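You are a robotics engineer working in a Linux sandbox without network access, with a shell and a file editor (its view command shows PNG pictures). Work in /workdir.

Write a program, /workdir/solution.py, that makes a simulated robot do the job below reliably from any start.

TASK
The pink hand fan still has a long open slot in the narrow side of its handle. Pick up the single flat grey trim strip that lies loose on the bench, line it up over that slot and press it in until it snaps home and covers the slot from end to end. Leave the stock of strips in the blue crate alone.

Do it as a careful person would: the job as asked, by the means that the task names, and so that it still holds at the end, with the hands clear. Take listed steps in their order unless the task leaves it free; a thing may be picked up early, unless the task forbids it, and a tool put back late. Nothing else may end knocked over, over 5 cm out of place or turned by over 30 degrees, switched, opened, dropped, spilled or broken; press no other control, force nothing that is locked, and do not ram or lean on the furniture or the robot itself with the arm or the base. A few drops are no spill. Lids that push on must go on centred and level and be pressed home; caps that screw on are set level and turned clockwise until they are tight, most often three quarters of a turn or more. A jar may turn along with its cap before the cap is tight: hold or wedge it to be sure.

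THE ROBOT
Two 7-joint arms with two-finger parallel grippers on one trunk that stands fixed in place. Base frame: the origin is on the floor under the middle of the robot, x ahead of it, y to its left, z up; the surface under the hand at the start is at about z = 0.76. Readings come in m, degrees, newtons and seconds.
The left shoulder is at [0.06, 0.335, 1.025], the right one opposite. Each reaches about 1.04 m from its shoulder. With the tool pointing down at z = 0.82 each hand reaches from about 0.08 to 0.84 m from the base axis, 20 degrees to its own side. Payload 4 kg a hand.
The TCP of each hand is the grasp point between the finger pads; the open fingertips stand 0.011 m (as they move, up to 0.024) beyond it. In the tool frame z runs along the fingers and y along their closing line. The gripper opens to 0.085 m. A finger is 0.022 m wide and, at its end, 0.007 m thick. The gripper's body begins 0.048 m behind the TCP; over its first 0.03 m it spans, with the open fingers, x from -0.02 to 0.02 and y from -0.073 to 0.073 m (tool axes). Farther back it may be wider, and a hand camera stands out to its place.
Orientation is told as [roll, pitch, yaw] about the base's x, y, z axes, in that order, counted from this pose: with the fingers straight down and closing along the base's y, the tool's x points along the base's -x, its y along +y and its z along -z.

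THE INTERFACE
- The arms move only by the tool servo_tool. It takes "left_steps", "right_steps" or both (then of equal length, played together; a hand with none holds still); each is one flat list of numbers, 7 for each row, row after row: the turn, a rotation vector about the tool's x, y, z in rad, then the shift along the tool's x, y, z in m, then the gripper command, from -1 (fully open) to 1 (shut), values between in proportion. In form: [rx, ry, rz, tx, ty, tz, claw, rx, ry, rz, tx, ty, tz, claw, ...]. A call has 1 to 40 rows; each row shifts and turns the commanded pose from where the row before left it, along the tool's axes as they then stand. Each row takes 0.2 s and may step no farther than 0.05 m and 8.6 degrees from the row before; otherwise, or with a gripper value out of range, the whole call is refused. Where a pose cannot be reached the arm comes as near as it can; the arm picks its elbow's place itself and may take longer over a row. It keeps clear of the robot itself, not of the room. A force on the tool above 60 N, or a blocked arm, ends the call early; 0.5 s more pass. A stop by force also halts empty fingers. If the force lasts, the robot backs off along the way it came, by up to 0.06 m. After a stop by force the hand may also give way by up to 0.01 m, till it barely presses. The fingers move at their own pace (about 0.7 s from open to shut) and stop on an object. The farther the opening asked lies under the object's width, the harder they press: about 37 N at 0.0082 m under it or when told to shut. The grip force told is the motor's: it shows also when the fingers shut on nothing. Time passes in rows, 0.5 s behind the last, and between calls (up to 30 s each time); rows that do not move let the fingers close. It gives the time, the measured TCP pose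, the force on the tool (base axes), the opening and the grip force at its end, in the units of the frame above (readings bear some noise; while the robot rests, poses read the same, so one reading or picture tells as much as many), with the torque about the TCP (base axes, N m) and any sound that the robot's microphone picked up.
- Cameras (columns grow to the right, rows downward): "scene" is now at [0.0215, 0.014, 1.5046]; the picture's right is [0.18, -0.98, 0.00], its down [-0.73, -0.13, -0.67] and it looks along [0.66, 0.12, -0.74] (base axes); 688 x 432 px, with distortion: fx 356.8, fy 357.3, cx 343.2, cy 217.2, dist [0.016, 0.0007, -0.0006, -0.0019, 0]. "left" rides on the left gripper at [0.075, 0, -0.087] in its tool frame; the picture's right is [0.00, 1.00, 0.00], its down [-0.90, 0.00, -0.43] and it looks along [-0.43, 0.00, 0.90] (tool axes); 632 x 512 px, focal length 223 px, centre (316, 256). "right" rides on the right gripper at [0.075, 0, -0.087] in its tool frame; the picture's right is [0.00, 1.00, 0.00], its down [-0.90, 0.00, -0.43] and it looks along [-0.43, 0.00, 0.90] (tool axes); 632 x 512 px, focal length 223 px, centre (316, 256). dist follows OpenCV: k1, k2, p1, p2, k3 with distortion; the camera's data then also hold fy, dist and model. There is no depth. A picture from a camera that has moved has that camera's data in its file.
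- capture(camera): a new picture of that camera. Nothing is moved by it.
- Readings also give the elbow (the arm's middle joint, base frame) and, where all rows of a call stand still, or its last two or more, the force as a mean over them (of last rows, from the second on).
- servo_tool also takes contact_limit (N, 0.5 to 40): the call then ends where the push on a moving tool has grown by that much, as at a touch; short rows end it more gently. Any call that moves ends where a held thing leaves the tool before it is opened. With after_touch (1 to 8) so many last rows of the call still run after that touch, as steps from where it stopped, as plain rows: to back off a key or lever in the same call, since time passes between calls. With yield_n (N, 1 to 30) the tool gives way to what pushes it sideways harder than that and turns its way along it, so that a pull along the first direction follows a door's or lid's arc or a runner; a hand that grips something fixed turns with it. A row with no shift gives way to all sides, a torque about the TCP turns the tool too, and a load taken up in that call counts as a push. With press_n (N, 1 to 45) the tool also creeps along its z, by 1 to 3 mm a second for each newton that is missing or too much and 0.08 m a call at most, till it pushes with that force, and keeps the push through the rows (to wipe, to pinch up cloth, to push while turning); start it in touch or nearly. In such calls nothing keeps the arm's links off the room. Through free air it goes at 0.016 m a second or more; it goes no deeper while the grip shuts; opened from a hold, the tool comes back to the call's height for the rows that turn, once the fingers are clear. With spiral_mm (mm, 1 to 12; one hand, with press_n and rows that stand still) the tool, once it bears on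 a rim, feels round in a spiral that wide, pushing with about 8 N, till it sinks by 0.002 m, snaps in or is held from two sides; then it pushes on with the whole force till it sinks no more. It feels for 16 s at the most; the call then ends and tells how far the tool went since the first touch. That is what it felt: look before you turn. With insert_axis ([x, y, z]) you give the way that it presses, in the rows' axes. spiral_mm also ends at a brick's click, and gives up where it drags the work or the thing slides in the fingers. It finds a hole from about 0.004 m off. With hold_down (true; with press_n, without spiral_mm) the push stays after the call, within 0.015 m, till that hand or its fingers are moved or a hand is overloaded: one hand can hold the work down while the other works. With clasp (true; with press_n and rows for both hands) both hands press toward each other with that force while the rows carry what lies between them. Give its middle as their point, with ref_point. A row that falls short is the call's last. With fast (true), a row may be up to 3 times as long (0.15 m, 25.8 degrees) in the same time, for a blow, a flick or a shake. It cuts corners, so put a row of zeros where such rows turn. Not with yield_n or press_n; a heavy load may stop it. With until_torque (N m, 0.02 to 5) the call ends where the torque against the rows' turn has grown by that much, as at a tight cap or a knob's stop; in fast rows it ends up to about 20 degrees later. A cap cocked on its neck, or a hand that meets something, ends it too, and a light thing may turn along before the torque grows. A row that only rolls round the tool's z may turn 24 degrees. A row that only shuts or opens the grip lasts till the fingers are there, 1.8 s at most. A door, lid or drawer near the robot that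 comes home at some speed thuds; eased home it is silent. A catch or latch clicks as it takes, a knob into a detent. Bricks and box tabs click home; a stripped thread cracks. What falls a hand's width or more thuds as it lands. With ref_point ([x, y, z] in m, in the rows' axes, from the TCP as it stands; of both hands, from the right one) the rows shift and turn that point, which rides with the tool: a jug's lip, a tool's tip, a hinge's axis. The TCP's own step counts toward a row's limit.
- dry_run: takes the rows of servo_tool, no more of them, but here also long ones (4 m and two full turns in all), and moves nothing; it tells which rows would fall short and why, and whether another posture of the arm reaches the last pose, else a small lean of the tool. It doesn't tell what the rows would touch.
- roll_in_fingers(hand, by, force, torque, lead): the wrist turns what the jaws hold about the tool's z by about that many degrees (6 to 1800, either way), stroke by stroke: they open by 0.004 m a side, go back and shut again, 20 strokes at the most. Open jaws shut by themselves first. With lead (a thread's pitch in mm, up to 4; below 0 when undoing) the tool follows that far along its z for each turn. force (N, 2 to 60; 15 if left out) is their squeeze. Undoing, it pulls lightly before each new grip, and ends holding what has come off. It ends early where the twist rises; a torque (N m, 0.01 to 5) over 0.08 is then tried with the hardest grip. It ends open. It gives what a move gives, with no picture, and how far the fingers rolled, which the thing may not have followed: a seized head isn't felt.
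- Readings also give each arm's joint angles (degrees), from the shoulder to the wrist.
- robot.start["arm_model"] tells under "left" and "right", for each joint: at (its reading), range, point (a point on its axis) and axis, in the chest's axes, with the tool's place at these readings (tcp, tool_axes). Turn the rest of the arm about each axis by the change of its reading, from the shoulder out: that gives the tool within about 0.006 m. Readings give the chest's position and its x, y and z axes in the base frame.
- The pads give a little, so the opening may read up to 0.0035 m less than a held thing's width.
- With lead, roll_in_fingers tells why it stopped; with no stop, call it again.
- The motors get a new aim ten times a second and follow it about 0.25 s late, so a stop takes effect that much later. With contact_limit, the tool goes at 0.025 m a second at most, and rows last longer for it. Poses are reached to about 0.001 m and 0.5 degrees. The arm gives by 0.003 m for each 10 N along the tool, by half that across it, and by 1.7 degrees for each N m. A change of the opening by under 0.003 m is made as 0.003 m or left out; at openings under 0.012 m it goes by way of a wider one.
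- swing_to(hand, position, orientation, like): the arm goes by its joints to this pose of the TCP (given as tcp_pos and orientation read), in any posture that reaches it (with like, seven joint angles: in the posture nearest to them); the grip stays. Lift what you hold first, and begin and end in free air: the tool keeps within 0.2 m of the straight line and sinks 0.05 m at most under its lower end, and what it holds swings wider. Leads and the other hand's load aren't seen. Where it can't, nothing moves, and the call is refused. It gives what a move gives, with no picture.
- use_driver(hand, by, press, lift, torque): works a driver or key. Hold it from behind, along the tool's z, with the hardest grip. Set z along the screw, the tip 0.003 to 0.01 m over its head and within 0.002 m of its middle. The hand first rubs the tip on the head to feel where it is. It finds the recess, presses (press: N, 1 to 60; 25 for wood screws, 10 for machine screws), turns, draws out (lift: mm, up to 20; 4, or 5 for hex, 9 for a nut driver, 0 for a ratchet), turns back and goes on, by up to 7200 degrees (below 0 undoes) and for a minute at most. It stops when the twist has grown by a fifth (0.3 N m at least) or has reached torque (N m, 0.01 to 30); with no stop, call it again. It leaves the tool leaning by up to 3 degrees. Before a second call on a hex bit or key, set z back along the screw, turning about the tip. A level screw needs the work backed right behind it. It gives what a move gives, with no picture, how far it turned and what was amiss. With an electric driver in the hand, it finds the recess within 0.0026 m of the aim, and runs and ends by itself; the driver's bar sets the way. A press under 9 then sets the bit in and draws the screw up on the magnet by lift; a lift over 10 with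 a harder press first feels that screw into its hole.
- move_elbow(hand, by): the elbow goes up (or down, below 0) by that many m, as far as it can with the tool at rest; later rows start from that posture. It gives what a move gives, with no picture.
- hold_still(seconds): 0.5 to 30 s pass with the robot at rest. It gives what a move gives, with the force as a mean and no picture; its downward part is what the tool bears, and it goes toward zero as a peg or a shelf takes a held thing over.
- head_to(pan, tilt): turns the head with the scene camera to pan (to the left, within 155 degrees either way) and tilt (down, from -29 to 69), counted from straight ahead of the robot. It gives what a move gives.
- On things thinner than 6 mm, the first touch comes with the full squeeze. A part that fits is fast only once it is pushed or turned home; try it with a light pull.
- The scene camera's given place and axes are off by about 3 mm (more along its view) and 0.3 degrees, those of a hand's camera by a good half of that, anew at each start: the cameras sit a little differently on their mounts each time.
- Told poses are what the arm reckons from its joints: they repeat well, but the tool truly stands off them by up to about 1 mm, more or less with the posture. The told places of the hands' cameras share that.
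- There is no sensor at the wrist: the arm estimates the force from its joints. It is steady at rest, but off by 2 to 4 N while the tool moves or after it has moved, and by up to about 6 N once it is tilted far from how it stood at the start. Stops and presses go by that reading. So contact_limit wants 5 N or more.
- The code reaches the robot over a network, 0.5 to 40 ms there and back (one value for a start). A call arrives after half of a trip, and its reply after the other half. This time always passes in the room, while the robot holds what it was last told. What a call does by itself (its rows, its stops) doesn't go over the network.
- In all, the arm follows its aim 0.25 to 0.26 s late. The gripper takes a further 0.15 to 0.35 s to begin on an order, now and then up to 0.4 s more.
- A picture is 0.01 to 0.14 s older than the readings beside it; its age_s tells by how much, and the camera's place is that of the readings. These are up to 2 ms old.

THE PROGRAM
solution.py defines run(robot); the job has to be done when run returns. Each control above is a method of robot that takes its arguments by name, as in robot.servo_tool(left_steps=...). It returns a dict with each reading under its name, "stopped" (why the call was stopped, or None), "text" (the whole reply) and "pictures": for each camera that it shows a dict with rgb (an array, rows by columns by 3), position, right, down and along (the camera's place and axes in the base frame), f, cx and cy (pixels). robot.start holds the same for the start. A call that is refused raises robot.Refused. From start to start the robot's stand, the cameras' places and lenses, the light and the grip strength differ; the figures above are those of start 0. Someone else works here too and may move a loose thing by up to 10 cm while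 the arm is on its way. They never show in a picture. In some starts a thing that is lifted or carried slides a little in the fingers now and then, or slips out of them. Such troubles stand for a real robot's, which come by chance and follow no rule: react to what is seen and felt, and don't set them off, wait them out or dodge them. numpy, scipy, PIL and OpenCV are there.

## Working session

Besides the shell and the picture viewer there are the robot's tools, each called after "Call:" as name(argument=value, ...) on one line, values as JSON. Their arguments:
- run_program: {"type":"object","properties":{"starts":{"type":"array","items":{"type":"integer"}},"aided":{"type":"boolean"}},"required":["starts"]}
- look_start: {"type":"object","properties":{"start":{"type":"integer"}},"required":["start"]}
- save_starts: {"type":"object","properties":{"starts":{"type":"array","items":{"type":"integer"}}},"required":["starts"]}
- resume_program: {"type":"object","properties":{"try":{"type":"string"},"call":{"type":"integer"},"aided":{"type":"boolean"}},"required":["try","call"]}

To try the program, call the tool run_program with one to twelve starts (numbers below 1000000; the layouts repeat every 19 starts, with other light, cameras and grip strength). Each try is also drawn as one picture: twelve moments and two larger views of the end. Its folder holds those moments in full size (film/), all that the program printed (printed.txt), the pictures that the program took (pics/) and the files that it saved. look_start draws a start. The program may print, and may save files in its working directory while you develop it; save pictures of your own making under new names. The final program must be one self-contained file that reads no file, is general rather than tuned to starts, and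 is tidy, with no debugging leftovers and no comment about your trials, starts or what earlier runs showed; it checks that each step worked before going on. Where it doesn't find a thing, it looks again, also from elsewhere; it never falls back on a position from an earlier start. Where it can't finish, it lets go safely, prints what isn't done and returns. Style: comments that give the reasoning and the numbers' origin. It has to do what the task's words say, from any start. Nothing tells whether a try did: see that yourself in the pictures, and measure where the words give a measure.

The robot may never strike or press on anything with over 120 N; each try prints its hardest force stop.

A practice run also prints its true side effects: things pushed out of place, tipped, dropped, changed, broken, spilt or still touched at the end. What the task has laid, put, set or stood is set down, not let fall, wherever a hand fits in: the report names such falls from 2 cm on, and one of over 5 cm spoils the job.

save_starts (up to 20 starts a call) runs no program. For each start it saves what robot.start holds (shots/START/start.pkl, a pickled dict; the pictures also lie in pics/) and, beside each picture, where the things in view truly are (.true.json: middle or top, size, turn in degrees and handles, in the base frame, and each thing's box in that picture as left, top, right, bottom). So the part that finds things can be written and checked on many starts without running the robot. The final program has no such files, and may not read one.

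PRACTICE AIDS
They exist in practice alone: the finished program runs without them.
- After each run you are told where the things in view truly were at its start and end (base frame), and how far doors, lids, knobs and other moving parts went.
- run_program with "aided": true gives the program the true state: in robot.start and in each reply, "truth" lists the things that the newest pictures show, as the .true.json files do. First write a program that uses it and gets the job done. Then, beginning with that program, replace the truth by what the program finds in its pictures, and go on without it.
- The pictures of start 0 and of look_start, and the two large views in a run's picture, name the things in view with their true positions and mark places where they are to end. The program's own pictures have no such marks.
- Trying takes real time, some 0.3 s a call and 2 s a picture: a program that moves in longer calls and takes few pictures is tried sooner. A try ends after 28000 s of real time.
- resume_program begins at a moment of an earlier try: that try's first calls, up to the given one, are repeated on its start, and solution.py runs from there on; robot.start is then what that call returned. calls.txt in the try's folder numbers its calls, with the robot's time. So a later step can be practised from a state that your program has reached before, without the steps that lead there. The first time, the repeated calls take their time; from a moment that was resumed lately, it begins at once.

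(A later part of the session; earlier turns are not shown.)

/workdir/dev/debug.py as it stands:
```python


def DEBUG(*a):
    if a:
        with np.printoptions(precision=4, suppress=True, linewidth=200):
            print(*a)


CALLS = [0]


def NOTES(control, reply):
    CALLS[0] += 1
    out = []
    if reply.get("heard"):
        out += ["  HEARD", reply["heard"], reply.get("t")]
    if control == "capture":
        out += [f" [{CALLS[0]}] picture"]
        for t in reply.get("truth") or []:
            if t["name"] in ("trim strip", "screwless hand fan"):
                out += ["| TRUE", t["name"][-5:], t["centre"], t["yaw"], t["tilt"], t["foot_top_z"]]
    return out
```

```bash
cd /workdir && ls dev runs && cat dev/build.py && cat dev/p1_vision.py
```

```text
dev:
base.py
build.py
calib.py
debug.py
log.sh
outline.py
p1_draft1.py
p1_vision.py
p2_arm.py
p2_draft1.py
p3_draft1.py
p3_job.py
rect.py
rect2.py
t1.py
t2.py
t3.py
t4.py
t5.py
t_col.py
t_gamma.py
t_grip.py
t_hand.py
t_ring.py
t_scene.py
tlib.py
vis0.py
x1.py
x2.py
x_drop.py
x_head.py

runs:
002_start1
003_start0
004_start0
005_start0
006_start0
007_start0
008_start0
009_start0
010_start0
011_start0
012_start1
013_start10
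013_start11
013_start12
013_start13
013_start2
013_start3
013_start4
013_start5
013_start6
013_start7
013_start8
013_start9
014_start3
015_start3
016_start3
017_start3
018_start1
019_start1
020_start1
021_start0
021_start1
021_start2
021_start3
021_start5
021_start7
022_start0
022_start1
022_start2
022_start4
022_start5
022_start6
"""build.py [final] [extra files]: writes solution.py"""
import sys
parts = [open(f'/workdir/dev/{n}.py').read() for n in ('p1_vision', 'p2_arm', 'p3_job')]
if sys.argv[1:] == ['final']:
    text = ''.join(l for l in ''.join(parts).splitlines(True) if not l.lstrip().startswith('DEBUG('))
else:
    text = parts[0] + open('/workdir/dev/debug.py').read() + parts[1] + parts[2] + ''.join(open(f).read() for f in sys.argv[1:])
compile(text, 'solution.py', 'exec')
open('/workdir/solution.py', 'w').write(text)
print(len(text.splitlines()), 'lines')
"""Snap the loose trim strip into the slot in the handle of the hand fan.

The head camera finds strip and fan roughly. The hand camera then measures both from straight
above, so that its mounting error is the same for both and cancels. The strip is pinched by its
long edges, lined up over the slot, let go just above it and pressed until the snap is heard.
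Every round of the job begins with a fresh look at the strip, so a strip that was moved or has
slipped out of the fingers is taken up from wherever and however it lies.

Lengths are in metres and angles in degrees. A pose is a 4 x 4 matrix in the base frame.
"""
import cv2
import numpy as np
from scipy.ndimage import gaussian_filter1d
from scipy.optimize import least_squares
from scipy.spatial.transform import Rotation

MM = 1e-3
BENCH_Z = 0.76                          # as stated; a fingertip measures it before it matters
BENCH_ZONE = (0.25, 1.10, -0.55, 0.55)  # x and y limits of the bench within the arms' reach

# Sizes of the two parts, measured in close pictures and by touch.
# Strip frame: the middle of its upper face, x toward the cut-out for the charging port.
STRIP_LENGTH, STRIP_WIDTH, STRIP_THICKNESS = 85 * MM, 14.3 * MM, 2 * MM
CUTOUT_X = 32.2 * MM
RING_X, RING_RADIUS = 22.4 * MM, 1.7 * MM  # a mark that only the outer face has
# Slot frame: the middle of the slot at the level of its rim, x toward the fan's head. The port
# lies at that end, so the strip is home where the two frames coincide.
SLOT_LENGTH, SLOT_WIDTH, SLOT_DEPTH = 71.2 * MM, 9.1 * MM, 2 * MM  # the dark opening in the recess
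HANDLE_WIDTH, BUTT_X, BUTT_RADIUS = 23.9 * MM, -45.7 * MM, 10.5 * MM
NOSE_X, NOSE_RADIUS = 68.9 * MM, 10.7 * MM
HEAD_X, HEAD_WIDTH, HEAD_TOP = (71 * MM, 127 * MM), 58 * MM, 10 * MM
RIM_HEIGHT = 42.4 * MM  # of the slot's middle over the bench
FAN_SLOPE = 3.2         # the fan rests on its butt and on its thicker head


# ---------------------------------------------------------------------------------------- poses

def pose(position=(0, 0, 0), heading=0.0, slope=0.0, roll=0.0):
    """A frame whose x axis points along heading and rises by slope."""
    matrix = np.eye(4)
    matrix[:3, :3] = Rotation.from_euler("ZYX", [heading, -slope, roll], degrees=True).as_matrix()
    matrix[:3, 3] = position
    return matrix


def angles(matrix):
    """Heading, slope and roll of a pose."""
    return Rotation.from_matrix(matrix[:3, :3]).as_euler("ZYX", degrees=True) * [1, -1, 1]


def place(matrix, points):
    return np.asarray(points) @ matrix[:3, :3].T + matrix[:3, 3]


def relative(frame, matrix):
    return np.linalg.inv(frame) @ matrix


def raised(matrix, by):
    return pose((0, 0, by)) @ matrix


def at_height(matrix, z):
    return raised(matrix, z - matrix[2, 3])


def wrap(angle):
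    return (angle + 180) % 360 - 180


def agree(first, second, along, across, turn):
    """Whether two poses are the same seen from above, within these limits."""
    miss = relative(first, at_height(second, first[2, 3]))
    return abs(miss[0, 3]) < along and abs(miss[1, 3]) < across and abs(angles(miss)[0]) < turn


# --------------------------------------------------------------------------------------- vision

class View:
    """A picture with its camera, split into the layers in which the parts stand out."""

    def __init__(self, picture):
        self.picture = picture
        self.position = np.asarray(picture["position"], float)
        self.axes = np.array([picture[name] for name in ("right", "down", "along")], float)
        red, green, blue = np.moveaxis(picture["rgb"].astype(np.float32), 2, 0)
        other = np.maximum(red, green)
        self.layers = {
            "grey": (red + green + blue) / 3,
            "red": red,
            "blue": blue,
            "pale": np.minimum(red, blue),  # the pink fan, but not the red, green or blue things
            "bluish": blue - other,         # the strip, but not the white, pink or green things
            # The same with the camera's gamma undone, so that an edge shows where it truly is.
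            "tint": 255 * ((blue / 255) ** 2.2 - (other / 255) ** 2.2),
        }

    def project(self, points):
        x, y, z = np.moveaxis((points - self.position) @ self.axes.T, -1, 0)
        x, y = x / np.maximum(z, 0.01), y / np.maximum(z, 0.01)
        lens = self.picture
        if lens.get("dist") is not None:
            k1, k2, p1, p2, k3 = lens["dist"]
            r2 = x * x + y * y
            gain = 1 + r2 * (k1 + r2 * (k2 + r2 * k3))
            x, y = (x * gain + 2 * p1 * x * y + p2 * (r2 + 2 * x * x),
                    y * gain + 2 * p2 * x * y + p1 * (r2 + 2 * y * y))
        return np.stack([lens["cx"] + lens["f"] * x,
                         lens["cy"] + lens.get("fy", lens["f"]) * y], -1)

    def sample(self, layer, pixels):
        """The layer at a 2-D array of pixel positions; 0 outside the picture."""
        pixels = np.clip(pixels, -1e4, 1e4).astype(np.float32)
        return cv2.remap(self.layers[layer], pixels[..., 0], pixels[..., 1], cv2.INTER_CUBIC)

    def at(self, layer, points):
        return self.sample(layer, self.project(points))


def around(matrix, reach):
    x, y = matrix[:2, 3]
    return x - reach, x + reach, y - reach, y + reach


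def level_grid(zone, height, cell):
    xs, ys = np.arange(zone[0], zone[1], cell), np.arange(zone[2], zone[3], cell)
    return np.stack(np.broadcast_arrays(xs[None, :], ys[:, None], height), -1)


def stadium(x, y, length, width):
    """Distance outside a round-ended bar that lies along x."""
    return np.hypot(np.maximum(np.abs(x) - (length - width) / 2, 0), y) - width / 2


# A template gives a thing's brightness from above, and the area in which that is compared.

def strip_template(x, y):
    outside = stadium(x, y, STRIP_LENGTH, STRIP_WIDTH)
    return outside < 0, outside < 9 * MM


def upright_strip_template(x, y):
    """Compared well past its ends, so that the longer edges of other things score less."""
    outside = stadium(x, y, STRIP_LENGTH - STRIP_WIDTH / 2, 1.3 * STRIP_THICKNESS)
    return outside < 0, stadium(x, y, STRIP_LENGTH + 50 * MM, 20 * MM) < 0


def slot_template(x, y):
    outside = stadium(x, y, SLOT_LENGTH, SLOT_WIDTH)
    return outside > 0, outside < 6 * MM


def fan_template(x, y):
    handle = stadium(x - (NOSE_X + BUTT_X) / 2, y, NOSE_X - BUTT_X, HANDLE_WIDTH)
    head = np.maximum(np.maximum(HEAD_X[0] - x, x - HEAD_X[1]), np.abs(y) - HEAD_WIDTH / 2)
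    outside = np.minimum(handle, head)
    return (outside < 0) - 0.5 * (stadium(x, y, SLOT_LENGTH, SLOT_WIDTH) < 0), outside < 14 * MM


def match(view, layers, template, radius, grid, headings):
    """The best four (score, pose) of a template on a level grid, by normalised correlation.

    That score, at most 1, hardly depends on the light or a colour cast. layers gives each layer
    with the contrast under which it is taken for mere grain; radius bounds the template.
    """
    cell = grid[0, 1, 0] - grid[0, 0, 0]
    plans = [(view.at(layer, grid), grain) for layer, grain in layers.items()]
    size = 2 * int(radius / cell) + 1
    u, v = np.meshgrid(*2 * [(np.arange(3 * size) - (3 * size - 1) / 2) * cell / 3])
    best, best_heading = np.full(grid.shape[:2], -1.0, np.float32), np.zeros(grid.shape[:2])
    for heading in headings:
        c, s = np.cos(np.radians(heading)), np.sin(np.radians(heading))
        shade, weight = (cv2.resize(np.float32(part), (size, size), interpolation=cv2.INTER_AREA)
                         for part in template(c * u + s * v, c * v - s * u))
        weight /= weight.sum()
        shade -= (weight * shade).sum()
        shade /= np.sqrt((weight * shade ** 2).sum())
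        score = 0
        for plan, grain in plans:
            variance = cv2.filter2D(plan ** 2, -1, weight) - cv2.filter2D(plan, -1, weight) ** 2
            score += cv2.filter2D(plan, -1, weight * shade) / np.sqrt(np.abs(variance) + grain ** 2)
        best_heading[score > best] = heading
        best = np.maximum(best, score)
    peaks = np.argwhere(best == cv2.dilate(best, np.ones((int(0.05 / cell) | 1,) * 2)))
    peaks = sorted(map(tuple, peaks), key=lambda peak: -best[peak])[:4]
    return [(best[peak] / len(plans), pose(grid[peak], best_heading[peak])) for peak in peaks]


def strip_candidates(view, zone, cell):
    grid = level_grid(zone, BENCH_Z + STRIP_THICKNESS, cell)
    return match(view, {"blue": 12, "bluish": 5}, strip_template, 53 * MM, grid, range(0, 180, 4))


def fan_candidates(view, zone, cell):
    grid = level_grid(zone, BENCH_Z + RIM_HEIGHT, cell)
    return match(view, {"pale": 20}, fan_template, 145 * MM, grid, range(0, 360, 5))


def outline(x0, x1, width, radius, z=0.0):
    """Rows of point and anticlockwise tangent round a rectangle with rounded corners."""
    rows = [(x, side * width / 2, z, -side, 0, 0)
            for x in np.arange(x0 + radius, x1 - radius, 1.5 * MM) for side in (1, -1)]
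    for turn in np.radians(np.arange(5, 360, 10)):
        c, s = np.cos(turn), np.sin(turn)
        rows.append(((x1 - radius if c > 0 else x0 + radius) + radius * c,
                     np.sign(s) * (width / 2 - radius) + radius * s, z, -s, c, 0))
    return np.array(rows)


def handle_outline():
    body = outline(BUTT_X, 2 * NOSE_X, HANDLE_WIDTH, BUTT_RADIUS)
    nose = outline(0, NOSE_X, 2 * NOSE_RADIUS, NOSE_RADIUS)
    taper = NOSE_X - NOSE_RADIUS  # the handle narrows just before its nose; that part is left out
    return np.vstack([body[body[:, 0] < taper - 6 * MM], nose[nose[:, 0] > taper + MM]])


STRIP_EDGE = outline(-STRIP_LENGTH / 2, STRIP_LENGTH / 2, STRIP_WIDTH, STRIP_WIDTH / 2)
SLOT_EDGE = outline(-SLOT_LENGTH / 2, SLOT_LENGTH / 2, SLOT_WIDTH, SLOT_WIDTH / 2, -SLOT_DEPTH)
HANDLE_EDGE = handle_outline()
# What the fingers neither hide nor shade while they hold the strip's middle.
STRIP_ENDS = STRIP_EDGE[np.abs(STRIP_EDGE[:, 0]) > 20 * MM]
HANDLE_ENDS = HANDLE_EDGE[(HANDLE_EDGE[:, 0] > 28 * MM) | (HANDLE_EDGE[:, 0] < -38 * MM)]
# Kinds of edge: a layer, and the least change in it per pixel, outward, that is more than grain.
ON_BENCH = ("grey", -6)  # strip and fan are brighter than the bench
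ON_RIM = ("red", 6)      # strip and slot are darker than the pink handle
BY_TINT = ("tint", -2)   # less sharp, but the strip has it against any ground


def find_edges(view, frame, edge, kind, search):
    """Across each outline point, the steepest edge of this kind within search pixels."""
    layer, step = kind
    pixels = view.project(place(frame, edge[:, :3]))
    tangent = view.project(place(frame, edge[:, :3] + 0.1 * MM * edge[:, 3:])) - pixels
    tangent /= np.linalg.norm(tangent, axis=1, keepdims=True)
    outward = tangent[:, ::-1] * [-1, 1]
    offsets = np.arange(-search - 2, search + 2.01, 0.25)  # 2 px spare each side for smoothing
    line = pixels[:, None] + outward[:, None] * offsets[:, None]
    profile = np.mean([view.sample(layer, line + k * tangent[:, None]) for k in (-0.7, 0, 0.7)], 0)
    rise = 4 * np.sign(step) * gaussian_filter1d(profile, 2.0, axis=1, order=1)
    top = np.argmax(rise[:, 8:-8], 1) + 8
    before, peak, after = (rise[np.arange(len(top)), top + k] for k in (-1, 0, 1))
    vertex = np.clip((before - after) / np.minimum(before - 2 * peak + after, -1e-6), -2, 2) / 8
    return pixels + outward * (offsets[top] + vertex)[:, None], outward, peak > abs(step)


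def fit(view, guess, edge, kind, doubt):
    """Move a pose till its outline lies on the picture's edges.

    doubt is how far the guess may be off in its x, y, z (mm), heading, slope and roll. Gives the
    pose and the share of the outline that has an edge within 0.6 px.
    """
    doubt = np.r_[doubt, 0.4]  # the seventh unknown: bright things bloom by some tenths of a pixel
    values = np.zeros(7)

    def frame(values):
        return guess @ pose(values[:3] * MM, *values[3:6])

    def misses(values):
        return ((view.project(place(frame(values), edge[:, :3])) - found) * outward).sum(1) + values[6]

    def cost(values):
        # A Cauchy loss, so that edges of other things do not pull; it tightens with the search.
        soft = 0.2 * search
        miss = misses(values)[clear]
        return np.r_[np.sign(miss) * np.sqrt(np.log1p((miss / soft) ** 2)) * soft / 0.3, values / doubt]

    for search in (9, 5, 3, 1.5) if doubt[:3].max() > 5 else (5, 3, 1.5):
        found, outward, clear = find_edges(view, frame(values), edge, kind, search)
        values = least_squares(cost, values, x_scale=np.minimum(doubt, 1), max_nfev=30).x
    share = np.mean(clear & (np.abs(misses(values)) < 0.6))
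    DEBUG("    fit", len(edge), kind[0], round(share, 2), values.round(2))
    return frame(values), share


def fit_handle(view, slot, edge=HANDLE_EDGE):
    """The slot's pose from the handle's outline, for when the strip hides the slot itself."""
    slot, share = fit(view, slot, edge, ON_BENCH, (6, 6, 3, 3, 0.1, 0.1))
    return slot if share > 0.75 else None


def turned_to_cutout(view, strip):
    """The strip's pose with x toward its cut-out; None if it has none, and so is no strip."""
    along, across = np.array([-4, 0, 4])[:, None] * MM, np.linspace(-2.5, 2.5, 5) * MM
    dips = []
    for end in (1, -1):
        patch = np.stack(np.broadcast_arrays(end * (CUTOUT_X + along), across, 0), -1)
        before, middle, after = view.at("blue", place(strip, patch)).mean(1)
        dips.append((before + after) / 2 - middle)
    DEBUG("    cutout", np.round(dips))
    if abs(dips[0] - dips[1]) < 20:  # the cut-out is darker by 50 levels or more
        return None
    return strip @ pose(heading=0 if dips[0] > dips[1] else 180)


def shows_ring(view, strip):
    """Whether the outer face is up. Needs a view from 0.15 m or nearer."""
    turns = np.radians(np.arange(0, 360, 15))
    circle = np.stack([np.cos(turns), np.sin(turns), 0 * turns], -1)
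    circles = (RING_RADIUS + np.array([-1.1, 0, 1.1]) * MM)[:, None, None] * circle
    contrasts = []
    for centre in level_grid((RING_X - 0.6 * MM, RING_X + 0.7 * MM, -0.3 * MM, 0.4 * MM), 0, 0.3 * MM).reshape(-1, 3):
        inside, on, outside = view.at("grey", place(strip, centre + circles)).mean(1)
        contrasts.append(((inside + outside) / 2 - on) / max(on, 50))
    DEBUG("    ring", round(max(contrasts), 3))
    return max(contrasts) > 0.022  # the ring is 5 % darker or more, the grain about 1 %


def see_flat_strip(view, near):
    """The strip lying flat on the bench within 0.2 m of a place, or None."""
    for score, guess in strip_candidates(view, around(near, 0.2), 1.5 * MM)[:3]:
        DEBUG("  flat?", round(score, 2), guess[:3, 3], angles(guess)[0])
        if score > 0.4:
            strip, share = fit(view, guess, STRIP_EDGE, ON_BENCH, (5, 5, 5, 4, 0.3, 0.3))
            strip = turned_to_cutout(view, strip)
            if share > 0.75 and strip is not None and abs(strip[2, 3] - guess[2, 3]) < 12 * MM:
                return strip
    return None


def see_strip_on_fan(view, slot):
    """The strip lying on the handle or in its recess, or None."""
    grid = level_grid(around(slot, 0.1), slot[2, 3] + STRIP_THICKNESS, MM)
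    score, guess = match(view, {"bluish": 5}, strip_template, 53 * MM, grid, range(0, 180, 3))[0]
    DEBUG("  on fan?", round(score, 2), guess[:3, 3], angles(guess)[0])
    on_rim = relative(slot, guess)
    if score < 0.5 or not agree(pose(), pose(on_rim[:3, 3]), 50 * MM, HANDLE_WIDTH / 2, 1):
        return None
    guess = slot @ pose((*on_rim[:2, 3], STRIP_THICKNESS), angles(on_rim)[0])
    strip, share = max((fit(view, guess, STRIP_EDGE, kind, (3, 3, 0.7, 3, 0.3, 0.3))
                        for kind in (ON_RIM, BY_TINT)), key=lambda result: result[1])
    return turned_to_cutout(view, strip) if share > 0.55 else None


def see_unsettled_strip(views, near):
    """Place and direction of a strip that stands on its edge or leans on something, or None."""
    score, strip = max(
        (match(view, {"blue": 12, "bluish": 3}, template, 68 * MM,
               level_grid(around(near, 0.14), BENCH_Z + height, MM), range(0, 180, 2))[0]
         for view in views
         for template, height in ((upright_strip_template, STRIP_WIDTH),
                                  (strip_template, RIM_HEIGHT / 2))),
        key=lambda candidate: candidate[0], default=(0, None))
    DEBUG("  unsettled?", round(score, 2), strip[:3, 3], angles(strip)[0])
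    return strip if score > 0.58 else None


def see_slot(view, near, may_be_covered=False):
    """The slot's pose if the fan is within 0.25 m of a place, or None."""
    for score, fan in fan_candidates(view, around(near, 0.25), 2 * MM)[:2]:
        DEBUG("  fan?", round(score, 2), fan[:3, 3], angles(fan)[0])
        if score > 0.5:
            grid = level_grid(around(fan, 60 * MM), fan[2, 3] - SLOT_DEPTH, MM)
            headings = angles(fan)[0] + np.linspace(-5, 5, 9)
            guess = match(view, {"grey": 10}, slot_template, 43 * MM, grid, headings)[0][1]
            slot, share = fit(view, guess @ pose((0, 0, SLOT_DEPTH), slope=FAN_SLOPE),
                              SLOT_EDGE, ON_RIM, (5, 5, 5, 4, 0.2, 0.2))
            if share > 0.75:
                return slot
            if may_be_covered:
                return fit_handle(view, fan @ pose(slope=FAN_SLOPE))
    return None


def bare_places(view):
    """Points of the bench with nothing to be seen within 0.11 m: room for strip and gripper."""
    cell = 4 * MM
    grid = level_grid(BENCH_ZONE, BENCH_Z + STRIP_THICKNESS, cell)
    grey = view.at("grey", grid)
    plain = (np.abs(grey - cv2.blur(grey, (9, 9))) < 18) & (grey > 0)  # the mats are mottled by 10
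    room = cell * cv2.distanceTransform(np.pad(np.uint8(plain), 1), cv2.DIST_L2, 5)[1:-1, 1:-1]
    return grid[::5, ::5][room[::5, ::5] > 0.11]
```

```bash
cd /workdir && cat dev/p2_arm.py
```

```text
# ------------------------------------------------------------------------------------------ arm

# Hand frame: the back corner of the nearly shut fingertips, half a finger's width behind the TCP
# and 24 mm beyond it; z runs up the fingers and x toward the camera. With a slope the hand leans
# back. That corner is then its lowest part, fit to pinch a thin thing off the bench, and at a
# slope of 30 to 40 the camera stands straight over it.
HAND_IN_TOOL = pose((-11 * MM, 0, 24 * MM), roll=180)
TOOL_IN_HAND = np.linalg.inv(HAND_IN_TOOL)
FULL_OPENING = 85 * MM
# The gripper from its tips upward: z, its back and front x, and how far it stands out beside the
# opening. From the stated sizes, and from the hand camera's picture for the fingers' linkage.
GRIPPER_SHAPE = MM * np.array([(0, -2, 24, 7), (10, -2, 24, 12), (38, -2, 24, 13),
                               (42, -2, 24, 30), (60, -2, 24, 45), (72, -30, 52, 55),
                               (110, -30, 52, 62)])


class Setback(Exception):
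    """A step did not work out; the job goes on with a fresh look."""


class Unfinished(Exception):
    """The job cannot be done."""


def clears_fan(slot, hand, opening):
    """Whether the gripper keeps clear of the fan, which stands on its narrow side and may topple."""
    z, back, front, beside = np.linspace(GRIPPER_SHAPE[:-1], GRIPPER_SHAPE[1:], 6).reshape(-1, 4).T
    x = np.linspace(back, front, 7)[:, None]
    y = np.linspace(-1, 1, 13)[:, None] * (opening / 2 + beside)
    points = np.stack(np.broadcast_arrays(x, y, z), -1).reshape(-1, 3)
    x, y, z = place(relative(slot, hand), points).T
    margin = 6 * MM  # covers the errors of camera and arm, and the button on the handle's side
    return not any(((x > start - margin) & (x < HEAD_X[1] + margin)
                    & (np.abs(y) < width / 2 + margin) & (z < top + margin)).any()
                   for start, width, top in ((BUTT_X, HANDLE_WIDTH, 0),
                                             (HEAD_X[0], HEAD_WIDTH, HEAD_TOP)))


class Arm:
    """One arm, moved by poses of its hand frame."""

    def __init__(self, job, side):
        self.job, self.side = job, side
        self.sign = 1 if side == "left" else -1
        self.opening = FULL_OPENING
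        model = job.readings["arm_model"][side]
        shoulder, elbow, wrist = (np.array(model["point"][joint]) for joint in (1, 3, 5))
        self.shoulder = shoulder + job.readings["chest position"]
        self.span = np.linalg.norm(elbow - shoulder) + np.linalg.norm(wrist - elbow)
        self.hand_length = np.linalg.norm(np.array(model["tcp"]) - wrist)

    def reading(self, name):
        return np.array(self.job.readings[f"{self.side}_{name}"], float)

    def hand(self):
        roll, pitch, heading = self.reading("orientation")
        tool = pose(self.reading("tcp_pos"), heading, -pitch, roll) @ pose(slope=180)
        return tool @ HAND_IN_TOOL

    def holds_strip(self):
        return self.opening < STRIP_WIDTH and abs(self.reading("grip_width") - STRIP_WIDTH) < 3 * MM

    def bearing(self, point):
        x, y = point[:2] - self.shoulder[:2]
        return np.degrees(np.arctan2(y, x))

    def reaches(self, hand):
        """With the elbow still bent, and the wrist, which bends by 117 at most, not turned back."""
        wrist = place(hand @ TOOL_IN_HAND, (0, 0, -self.hand_length))
        return (np.linalg.norm(wrist - self.shoulder) < self.span - 0.02
                and abs(wrap(angles(hand)[0] - self.bearing(wrist))) < 125)

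    def is_at(self, target, along, across, up, turn):
        level = pose(target[:3, 3], angles(target)[0])
        return (agree(level, self.hand(), along, across, turn)
                and abs(self.hand()[2, 3] - target[2, 3]) < up)

    def rows(self, waypoints, step):
        """Rows that change place, heading and lean evenly, by step and 8 degrees at most."""
        def coordinates(hand):
            # Headings are counted round the way to the bench's middle, so as never to turn back.
            heading, lean, roll = angles(hand)
            return np.r_[hand[:3, 3], wrap(heading + 25 * self.sign) - 25 * self.sign, lean, roll]

        rows, here = [], self.hand()
        for target in waypoints:
            start, end = coordinates(here), coordinates(target)
            turn = np.abs(end - start)[3:].sum()
            count = int(max(np.linalg.norm((end - start)[:3]) / step, turn / 8)) + 1
            for along in np.linspace(start, end, count + 1)[1:]:
                there = pose(along[:3], *along[3:])
                change = relative(here @ TOOL_IN_HAND, there @ TOOL_IN_HAND)
                rows.append([*Rotation.from_matrix(change[:3, :3]).as_rotvec(), *change[:3, 3],
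                             1 - 2 * self.opening / FULL_OPENING])
                here = there
        return rows

    def move(self, *waypoints, step=0.04, **limits):
        """Move the hand; gives the reason if it was stopped on the way."""
        rows = self.rows(waypoints, step)
        for first in range(0, len(rows), 40):
            steps = [float(value) for row in rows[first:first + 40] for value in row]
            reply = self.job.call("servo_tool", **{f"{self.side}_steps": steps}, **limits)
            if reply["stopped"]:
                DEBUG("  stopped:", reply["stopped"][:100], self.hand()[:3, 3])
                return reply["stopped"]
        return None

    def go(self, *waypoints, step=0.04):
        """A move through free air, which has to arrive."""
        stopped = self.move(*waypoints, step=step)
        if stopped or not self.is_at(waypoints[-1], 6 * MM, 6 * MM, 6 * MM, 4):
            raise Setback(stopped or f"the {self.side} arm fell short")

    def rise(self, z):
        if self.hand()[2, 3] < z - 3 * MM:
            self.go(at_height(self.hand(), z), step=0.02)

    def fingers(self, opening):
        self.opening = opening
        self.move(self.hand())

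    def park(self):
        """Beside the bench's middle, out of the other arm's way and the head camera's view."""
        self.move(at_height(self.hand(), max(self.hand()[2, 3], BENCH_Z + 0.14)),
                  pose((0.40, 0.42 * self.sign, 1.03), -100 * self.sign))

    def look(self):
        return View(self.job.call("capture", camera=self.side)["pictures"][self.side])

    def touch_down(self, depth):
        """Lower the hand till it bears on something; gives its height there.

        The force estimate is noisy enough to stop a free move, so a touch counts only once a
        further try gets no deeper.
        """
        floor = self.hand()[2, 3] - depth
        for _ in range(5):
            before = self.hand()[2, 3]
            if not self.move(at_height(self.hand(), floor), step=MM, contact_limit=5):
                break
            if before - self.hand()[2, 3] < 0.6 * MM:
                return self.hand()[2, 3]
        raise Setback("the fingers felt nothing where they should have touched")

    def land(self, target):
        """Come down on a pose more exactly than one move does.

        Friction leaves the hand up to 1 mm short, and small corrections do not move it at all.
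        But the shortfall repeats, so the hand comes in again the same way with a better aim.
        """
        for gain in (1, 0.7, 0.5, 0.5, 0.5, 0.5):
            miss = relative(self.hand(), target)
            aim = self.hand() @ pose(gain * miss[:3, 3], *(gain * angles(miss)))
            run_up = place(pose(heading=angles(aim)[0]), (-2 * MM, 2.5 * MM, 4 * MM))
            self.go(pose(run_up) @ aim, aim)
            DEBUG("  landed", (relative(pose(target[:3, 3], angles(target)[0]), self.hand())[:3, 3] * 1e3).round(2), round(angles(self.hand())[0] - angles(target)[0], 2))
            if self.is_at(target, 0.6 * MM, 0.4 * MM, 0.6 * MM, 0.3):
                return
```

```bash
cd /workdir && cat dev/p3_job.py
```

```text
# ------------------------------------------------------------------------------------------ job

ROUNDS = 12
LEANS = (32, 38, 26, 44, 20, 50, 14)  # best first: camera over the strip; more lean, more reach
CARRY_HEIGHT = 65 * MM                # over the bench; the fan's head is 52 mm high
PEER_HEIGHT = 100 * MM                # the camera then takes in 0.3 m to each side
STRADDLE_OPENING = 23 * MM            # 4 mm spare on each side of the strip
PINCH_OPENING = 8.5 * MM              # about 25 N: firm, yet short of the full squeeze
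TIP_CLEARANCE = 0.5 * MM              # the fingertips close this far over what the strip lies on
RELEASE_GAP = 2.5 * MM                # any nearer, a strip that tilts in the grip drags the fan
FAN_SWING = 24                        # shifts the handle's middle by 4 cm: both within the limits
MOST_PUSH = 35                        # newtons; push fits need 30 at the most

# A hold is the hand's pose in the strip's frame. For seating, the strip is pinched at its middle.
# To be moved or turned over it is pinched near an end, with the hand leaning far back from it.
MIDDLE_HOLDS = [pose((0, 0, -STRIP_THICKNESS), turn, lean) for lean in LEANS for turn in (0, 180)]
END_HOLDS = [pose(heading=turn) @ pose((-34 * MM, 0, -STRIP_THICKNESS), slope=50)
             for turn in (0, 180)]


class Job:
    def __init__(self, robot):
        self.robot, self.readings = robot, dict(robot.start)
        self.arm, self.idle_arm = Arm(self, "left"), Arm(self, "right")
        self.bench = BENCH_Z           # as the fingertips last felt it
        self.bare = np.zeros((0, 3))   # where the strip could be laid down
        self.slot = self.strip = None  # their poses as last seen
        self.lie = None                # how the strip lay then
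        self.grip = None               # the strip's pose in the hand frame while it is held
        self.swung = 0                 # how far the fan has been turned aside
        self.snapped = False

    def call(self, control, **arguments):
        reply = getattr(self.robot, control)(**arguments)
        DEBUG(*NOTES(control, reply))
        self.readings.update(reply)
        self.snapped |= "snap" in str(reply.get("heard"))
        return reply

    def choose(self, ways):
        """The first way, a list of hand poses, that an arm reaches; that arm takes over."""
        for arm in (self.arm, self.idle_arm):
            for way in ways:
                if all(arm.reaches(hand) for hand in way):
                    if arm is not self.arm:
                        self.arm.park()
                        self.arm, self.idle_arm = arm, self.arm
                    return way
        return None

    # Finding things

    def survey(self, pan):
        """A picture of the whole bench from the head, with the arms out of the way."""
        self.arm.park()
        self.idle_arm.park()
        self.call("head_to", pan=pan, tilt=45)
        return View(self.call("capture", camera="scene")["pictures"]["scene"])

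    def places_to_look(self, near, candidates):
        """Where a thing should be; then wherever the head, turned anew, sees something like it."""
        yield near
        for pan in (0, 20, -20):
            for score, guess in candidates(self.survey(pan), BENCH_ZONE, 3 * MM)[:3]:
                if score > 0.55:
                    yield guess

    def peer_at(self, near):
        """Views of a place from above and from both sides, as the fingers hide some of each."""
        for sideways in (0, 0.07, -0.07):
            self.arm.rise(self.bench + PEER_HEIGHT)
            way = self.choose([
                [pose((*near[:2, 3], self.bench + PEER_HEIGHT), arm.bearing(near[:3, 3]))
                 @ pose((-0.06, sideways, 0), slope=lean)]
                for arm in (self.arm, self.idle_arm) for lean in (32, 44, 56)])
            if way:
                self.arm.opening = FULL_OPENING
                self.arm.go(*way)
                yield self.arm.look()

    def find_fan(self):
        for near in self.places_to_look(self.slot, fan_candidates):
            for view in self.peer_at(near):
                slot = see_slot(view, near, may_be_covered=True)
                if slot is not None:
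                    self.slot = slot
                    return
        raise Unfinished("the fan is nowhere to be seen")

    def see_strip(self, view, near, lie):
        return see_flat_strip(view, near) if lie == "flat" else see_strip_on_fan(view, self.slot)

    def find_strip(self):
        for near in self.places_to_look(self.strip, strip_candidates):
            views = []
            for view in self.peer_at(near):
                views.append(view)
                for self.lie in ("flat", "on the fan"):
                    self.strip = self.see_strip(view, near, self.lie)
                    if self.strip is not None:
                        return
            self.lie, self.strip = "unsettled", see_unsettled_strip(views, near)
            if self.strip is not None:
                return
        raise Unfinished("the strip is nowhere to be seen")

    # Picking up and laying down

    def choose_hold(self, holds, goals=()):
        """The first hold that can be taken where the strip lies and brought to the goal frames."""
        way = self.choose([
            [raised(frame @ hold, lift)
             for frame in (self.strip, *goals) for lift in (0, CARRY_HEIGHT)]
            for hold in holds
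            if self.lie == "on the fan"
            or clears_fan(self.slot, self.strip @ hold, STRADDLE_OPENING)])
        DEBUG("hold", self.arm.side, way and angles(relative(self.strip, way[0])))
        return None if way is None else relative(self.strip, way[0])

    def check_unmoved(self):
        """Look again, as someone may have moved strip or fan while the arm was on its way."""
        view = self.arm.look()
        slot = see_slot(view, self.slot)
        if slot is not None and not agree(self.slot, slot, 10 * MM, 10 * MM, 6):
            raise Setback("the fan has been moved")
        strip = self.see_strip(view, self.strip, self.lie)
        if strip is None or not agree(self.strip, strip, 10 * MM, 10 * MM, 6):
            raise Setback("the strip is no longer where it lay")
        self.strip = strip
        return view

    def approach(self, hold):
        """Bring the fingers just over the strip; gives whether its outer face is up."""
        self.arm.rise(self.bench + CARRY_HEIGHT)
        self.arm.opening = FULL_OPENING
        self.arm.go(raised(self.strip @ hold, CARRY_HEIGHT))
        self.check_unmoved()
        self.arm.fingers(STRADDLE_OPENING)  # first, since open fingers might brush the fan
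        self.arm.go(raised(self.strip @ hold, 14 * MM), step=0.02)
        return shows_ring(self.check_unmoved(), self.strip)

    def over_rim(self, hand, gap):
        """A hand pose found by sight, set so high that a strip in it is gap above the rim.

        The height comes from the touch on the bench, since the camera's is off by millimetres.
        """
        rim = at_height(self.slot, self.bench + RIM_HEIGHT)
        return rim @ at_height(relative(self.slot, hand), gap + TIP_CLEARANCE)

    def pinch(self, hold):
        arm, bench = self.arm, self.bench
        if self.lie == "on the fan":  # no touch here: it would roll the handle by its shoulders
            arm.land(self.over_rim(self.strip @ hold, 0))
        else:
            arm.go(raised(self.strip @ hold, 12 * MM))
            bench = arm.touch_down(25 * MM)
            arm.go(raised(arm.hand(), TIP_CLEARANCE))
        self.grip = np.linalg.inv(hold)
        arm.fingers(PINCH_OPENING)
        arm.go(raised(arm.hand(), 10 * MM), step=4 * MM)
        DEBUG("  pinched", arm.reading("grip_width"), arm.reading("grasp_force"), "bench", bench)
        if not arm.holds_strip():
            raise Setback("the fingers missed the strip")
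        self.bench = bench

    def lay_down(self, turn_over=False):
        """Lay the held strip on a bare place, crosswise, where it can be taken from either end.

        To turn it over, the hand tilts it up on its far end and past the vertical.
        """
        arm, hold = self.arm, np.linalg.inv(self.grip)
        from_far_end = pose((-STRIP_LENGTH / 2 - abs(hold[0, 3]), 0, -STRIP_THICKNESS),
                            slope=angles(hold)[1])
        for point in sorted(self.bare, key=lambda point: np.linalg.norm(point - arm.hand()[:3, 3])):
            foot = pose((*point[:2], self.bench + 10 * MM), arm.bearing(point) - 90 * arm.sign)
            way = [foot @ pose(slope=-tilt) @ from_far_end
                   for tilt in (range(0, 106, 15) if turn_over else [0])]
            either_end = [raised(foot @ other, CARRY_HEIGHT) for other in MIDDLE_HOLDS[:2]]
            if (np.linalg.norm((foot - self.slot)[:2, 3]) > 0.2
                    and all(arm.reaches(hand) for hand in way + either_end)):
                break
        else:
            raise Unfinished("there is no room to lay the strip down")
        DEBUG("lay down", turn_over, foot[:3, 3])
        arm.rise(self.bench + CARRY_HEIGHT)
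        arm.go(at_height(way[0], self.bench + CARRY_HEIGHT), *way, step=0.02)
        if turn_over:
            arm.go(raised(arm.hand(), -7 * MM))
        else:
            arm.touch_down(20 * MM)
        arm.fingers(40 * MM)
        self.strip, self.grip = foot, None

    def let_go(self):
        """Empty the hand, wherever a step has left off."""
        if self.grip is not None:
            self.strip = self.arm.hand() @ self.grip  # if it has slipped, it lies near here
            if self.arm.holds_strip():
                self.lay_down()
            self.grip = None

    # Freeing a strip that cannot be pinched as it lies

    def choose_stroke(self):
        """A sweep across the strip, away from the fan if there is room to begin between them."""
        strip = pose((*self.strip[:2, 3], self.bench), angles(self.strip)[0])
        toward_fan = np.sign(relative(strip, self.slot)[1, 3])
        strokes = [[strip @ pose((along * MM, side * across * MM, 0), turn, lean)
                    for across in (22, 0, -20, -40)]
                   for side in (toward_fan, -toward_fan) for along in (0, -30, 30)
                   for lean in LEANS for turn in (0, 180)]
        return self.choose([stroke for stroke in strokes
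                            if all(clears_fan(self.slot, hand, 0) for hand in stroke)])

    def rake(self, stroke):
        """Sweep the shut fingertips over the bench: that lays the strip flat and shifts it."""
        DEBUG("rake", relative(self.strip, stroke[0])[:3, 3], angles(stroke[0]))
        arm = self.arm
        arm.rise(self.bench + CARRY_HEIGHT)
        arm.go(raised(stroke[0], CARRY_HEIGHT))
        arm.fingers(0)
        arm.go(raised(stroke[0], 20 * MM), step=0.02)
        height = arm.touch_down(30 * MM) + TIP_CLEARANCE
        arm.move(at_height(arm.hand(), height), at_height(stroke[-1], height), step=5 * MM,
                 contact_limit=8)

    def swing_fan_aside(self):
        """Take the fan by its butt and swing the handle away from the strip, about the head."""
        turn = FAN_SWING * np.sign(relative(self.slot, self.strip)[1, 3])
        # The fingers stay higher than a strip on its edge, and well behind the fan's button.
        level = pose((*self.slot[:2, 3], self.bench + 20 * MM), angles(self.slot)[0])
        pivot = np.mean(HEAD_X)
        way = self.choose([[level @ pose((pivot, 0, 0), part)
                            @ pose((-28 * MM - pivot, 0, 0), slope=lean)
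                            for part in np.linspace(0, turn, 5)] for lean in LEANS])
        if way is None or abs(self.swung + turn) > FAN_SWING:
            raise Unfinished("no hand can get at the strip without upsetting the fan")
        DEBUG("swing", turn)
        arm = self.arm
        arm.rise(self.bench + CARRY_HEIGHT)
        arm.go(raised(way[0], CARRY_HEIGHT))
        arm.fingers(HANDLE_WIDTH + 18 * MM)
        if arm.move(way[0], step=5 * MM, contact_limit=8):
            raise Setback("the fingers met something above the fan's butt")
        arm.fingers(HANDLE_WIDTH - 4 * MM)
        if abs(arm.reading("grip_width") - HANDLE_WIDTH) < 3 * MM:
            arm.move(*way, step=5 * MM)
            self.swung += turn
        arm.fingers(HANDLE_WIDTH + 18 * MM)

    # Seating

    def measure_grip(self, view, kind, doubt):
        """Where the strip sits in the fingers; it may have slid there since the last look."""
        strip, share = fit(view, self.arm.hand() @ self.grip, STRIP_ENDS, kind, doubt)
        if share < 0.6 or not self.arm.holds_strip():
            raise Setback("the strip does not sit right in the fingers")
        self.grip = relative(self.arm.hand(), strip)
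        DEBUG("  grip", np.linalg.inv(self.grip)[:3, 3] * 1e3, angles(np.linalg.inv(self.grip)))

    def seat(self):
        """Line the held strip up over the slot and let it drop in."""
        arm = self.arm

        def lined_up():
            return self.slot @ np.linalg.inv(self.grip)

        # A halt behind the fan, where the strip shows against the bench and the slot is in view.
        above = at_height(lined_up(), self.bench + CARRY_HEIGHT)
        arm.rise(self.bench + CARRY_HEIGHT)
        arm.go(pose(place(pose(heading=angles(above)[0]), (-0.11, 0, 0))) @ above, step=0.02)
        view = arm.look()
        self.measure_grip(view, ON_BENCH, (8, 3, 3, 1, 1.5, 0.2))
        slot = see_slot(view, self.slot)
        if slot is None or not agree(self.slot, slot, 10 * MM, 10 * MM, 6):
            raise Setback("the fan is no longer where it lay")

        arm.go(at_height(lined_up(), self.bench + CARRY_HEIGHT), self.over_rim(lined_up(), 8 * MM),
               step=0.02)
        for _ in range(6):
            view = arm.look()
            slot = fit_handle(view, self.slot, HANDLE_ENDS)
            if slot is None:
                raise Setback("the fan is not under the strip")
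            self.slot = slot
            self.measure_grip(view, BY_TINT, (6, 2, 0.5, 1, 0.1, 0.1))
            target = self.over_rim(lined_up(), RELEASE_GAP)
            DEBUG("  off", (relative(pose(target[:3, 3], angles(target)[0]), arm.hand())[:3, 3] * 1e3).round(2), round(angles(arm.hand())[0] - angles(target)[0], 2))
            # Half of what the bevel of the recess still guides in.
            if arm.is_at(target, 0.9 * MM, 0.7 * MM, MM, 0.5):
                break
            arm.land(target)
        else:
            raise Setback("the strip could not be lined up")
        arm.fingers(20 * MM)
        self.strip, self.grip = self.slot, None
        arm.go(raised(arm.hand(), 12 * MM), step=4 * MM)

    def covers_slot(self):
        """Whether the strip lies over the slot from end to end, seen from just above it."""
        self.arm.fingers(60 * MM)
        view = self.arm.look()
        slot = fit_handle(view, self.slot)
        strip = None if slot is None else see_strip_on_fan(view, slot)
        DEBUG("  covers", strip is not None and ((relative(slot, strip)[:3, 3] * 1e3).round(2), angles(relative(slot, strip)).round(2)))
        return strip is not None and agree(slot, strip, 2.5 * MM, 2 * MM, 2)

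    def press(self):
        """Push on the strip's middle with shut fingertips, ever harder, till it snaps."""
        arm = self.arm
        arm.fingers(0)
        unloaded = arm.reading("wrist_force")
        arm.touch_down(20 * MM)
        pushed = np.zeros(3)
        for _ in range(14):
            force = arm.reading("wrist_force") - unloaded
            DEBUG("  press", force, arm.hand()[:3, 3], round((arm.hand()[2, 3] - self.bench) * 1e3, 1))
            if self.snapped or force[2] > MOST_PUSH:
                break
            # The arm gives, so 4 mm add about 4 N. It gives aslant, too; yielding to the sideways
            # force keeps that from tipping the fan.
            shift = np.r_[0.2 * force[:2], -4] * MM
            pushed += shift
            if arm.move(pose(shift) @ arm.hand(), step=MM):
                break
        relaxed = pose(-pushed) @ arm.hand()
        arm.move(relaxed, raised(relaxed, 15 * MM), step=4 * MM)

    # The whole

    def advance(self):
        """One round: see how things lie, and take the strip as far as it can be taken from there."""
        self.let_go()
        self.find_fan()
        self.find_strip()
        DEBUG("found", self.lie, self.strip[:3, 3], angles(self.strip), "slot", self.slot[:3, 3], angles(self.slot))
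        if self.lie != "unsettled":
            hold = self.choose_hold(MIDDLE_HOLDS, [self.slot])
            if hold is not None and self.approach(hold):
                self.pinch(hold)
                self.seat()
                if not self.covers_slot():
                    raise Setback("the strip lies askew on the slot")
                self.press()
                if not self.snapped:
                    raise Setback("the strip did not snap in")
                return
            hold = self.choose_hold(END_HOLDS)
            if hold is not None:
                face_up = self.approach(hold)
                self.pinch(hold)
                self.lay_down(turn_over=not face_up)
                return
        stroke = self.choose_stroke()
        if stroke is None:
            self.swing_fan_aside()
        else:
            self.rake(stroke)

    def work(self):
        view = self.survey(pan=0)
        self.slot = fan_candidates(view, BENCH_ZONE, 3 * MM)[0][1]
        self.strip = strip_candidates(view, BENCH_ZONE, 3 * MM)[0][1]
        self.bare = bare_places(view)
        for _ in range(ROUNDS):
            try:
                self.advance()
            except Setback as setback:
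                print("Looking again:", setback)
            if self.snapped:
                return
        raise Unfinished(f"it did not snap in within {ROUNDS} rounds")


def run(robot):
    job = Job(robot)
    try:
        job.work()
        if job.covers_slot():
            print("Done: the strip has snapped home and covers the slot.")
        else:
            print("The strip has snapped in, but it is not seen to cover the slot.")
    except (Unfinished, Setback, robot.Refused) as reason:
        print("Not done: the strip is not pressed into the slot, because", reason)
    try:
        job.let_go()
    except (Unfinished, Setback, robot.Refused):
        job.arm.move(at_height(job.arm.hand(), job.bench), step=5 * MM, contact_limit=5)
        job.arm.opening = STRADDLE_OPENING
        job.arm.move(job.arm.hand())
    job.arm.park()
```

```bash
cd /workdir && cat dev/debug.py dev/x_drop.py dev/log.sh dev/rect2.py dev/tlib.py
```

```text
def DEBUG(*a):
    if a:
        with np.printoptions(precision=4, suppress=True, linewidth=200):
            print(*a)


CALLS = [0]


def NOTES(control, reply):
    CALLS[0] += 1
    out = []
    if reply.get("heard"):
        out += ["  HEARD", reply["heard"], reply.get("t")]
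    if control == "capture":
        out += [f" [{CALLS[0]}] picture"]
        for t in reply.get("truth") or []:
            if t["name"] in ("trim strip", "screwless hand fan"):
                out += ["| TRUE", t["name"][-5:], t["centre"], t["yaw"], t["tilt"], t["foot_top_z"]]
    return out


# dev only: the first seating drops the strip on purpose, to try the recoveries
_seat = Job.seat
def seat(self):
    if getattr(self, "dropped", False):
        return _seat(self)
    self.dropped = True
    rng = np.random.default_rng()
    x, y, gap, yaw, roll = SCENARIO(rng)
    print("DROP", np.round([x, y, gap, yaw, roll], 1))
    arm = self.arm
    target = self.over_rim(self.slot @ pose((x * MM, y * MM, 0), yaw, 0, roll) @ np.linalg.inv(self.grip), gap * MM)
    arm.rise(max(self.bench + CARRY_HEIGHT, target[2, 3]))
    arm.go(at_height(target, max(self.bench + CARRY_HEIGHT, target[2, 3])), target, step=0.02)
    arm.fingers(30 * MM)
    arm.fingers(30 * MM)
    raise Setback("dropped on purpose")
Job.seat = seat
def SCENARIO(rng):
    return rng.uniform(-15, 15), rng.choice([-1, 1]) * rng.uniform(12, 24), rng.uniform(6, 22), rng.normal(0, 4), 0
#!/bin/bash
# short log of runs: log.sh 022 [start]
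for d in /workdir/runs/$1_start${2:-*}; do echo "=== $d"; grep -v "^    \|fan?\|flat?\|  press\|changed by\|landed\|  grip\|  off\|pinched" $d/printed.txt | awk '{ if ($0 ~ /picture/) { t=$0; sub(/^ \[[0-9]+\] picture/,"",t); if (t!=last && t ~ /strip/) print; last=t } else print }' | cut -c1-${W:-175}; done
exec(open('dev/tlib.py').read())
# rect2.py x y z heading files...
x,y,z,h=map(float,sys.argv[1:5]); rows=[]
for f in sys.argv[5:]:
    v=load(f); fr=pose((x,y,z),h,3.2)
    xs=np.arange(-60,80,0.12)*MM; ys=np.arange(20,-20,-0.12)*MM
    P=np.stack(np.broadcast_arrays(xs[None,:],ys[:,None],0),-1)
    px=v.project(place(fr,P)).astype(np.float32)
    rows.append(cv2.remap(v.picture['rgb'],px[...,0],px[...,1],cv2.INTER_CUBIC))
Image.fromarray(np.vstack(rows)).save('pics/rect2.png')
import sys, json, glob, pickle, time
from PIL import Image
exec(open('/workdir/dev/p1_vision.py').read())
VERB=[False]
def DEBUG(*a):
    if VERB[0]:
        with np.printoptions(precision=4, suppress=True, linewidth=200): print(*a)
def load(f):
    j=json.load(open(f.replace('.png','.json')))
    j['rgb']=np.array(Image.open(f).convert('RGB')); return View(j)
np.set_printoptions(precision=4, suppress=True, linewidth=200)
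```

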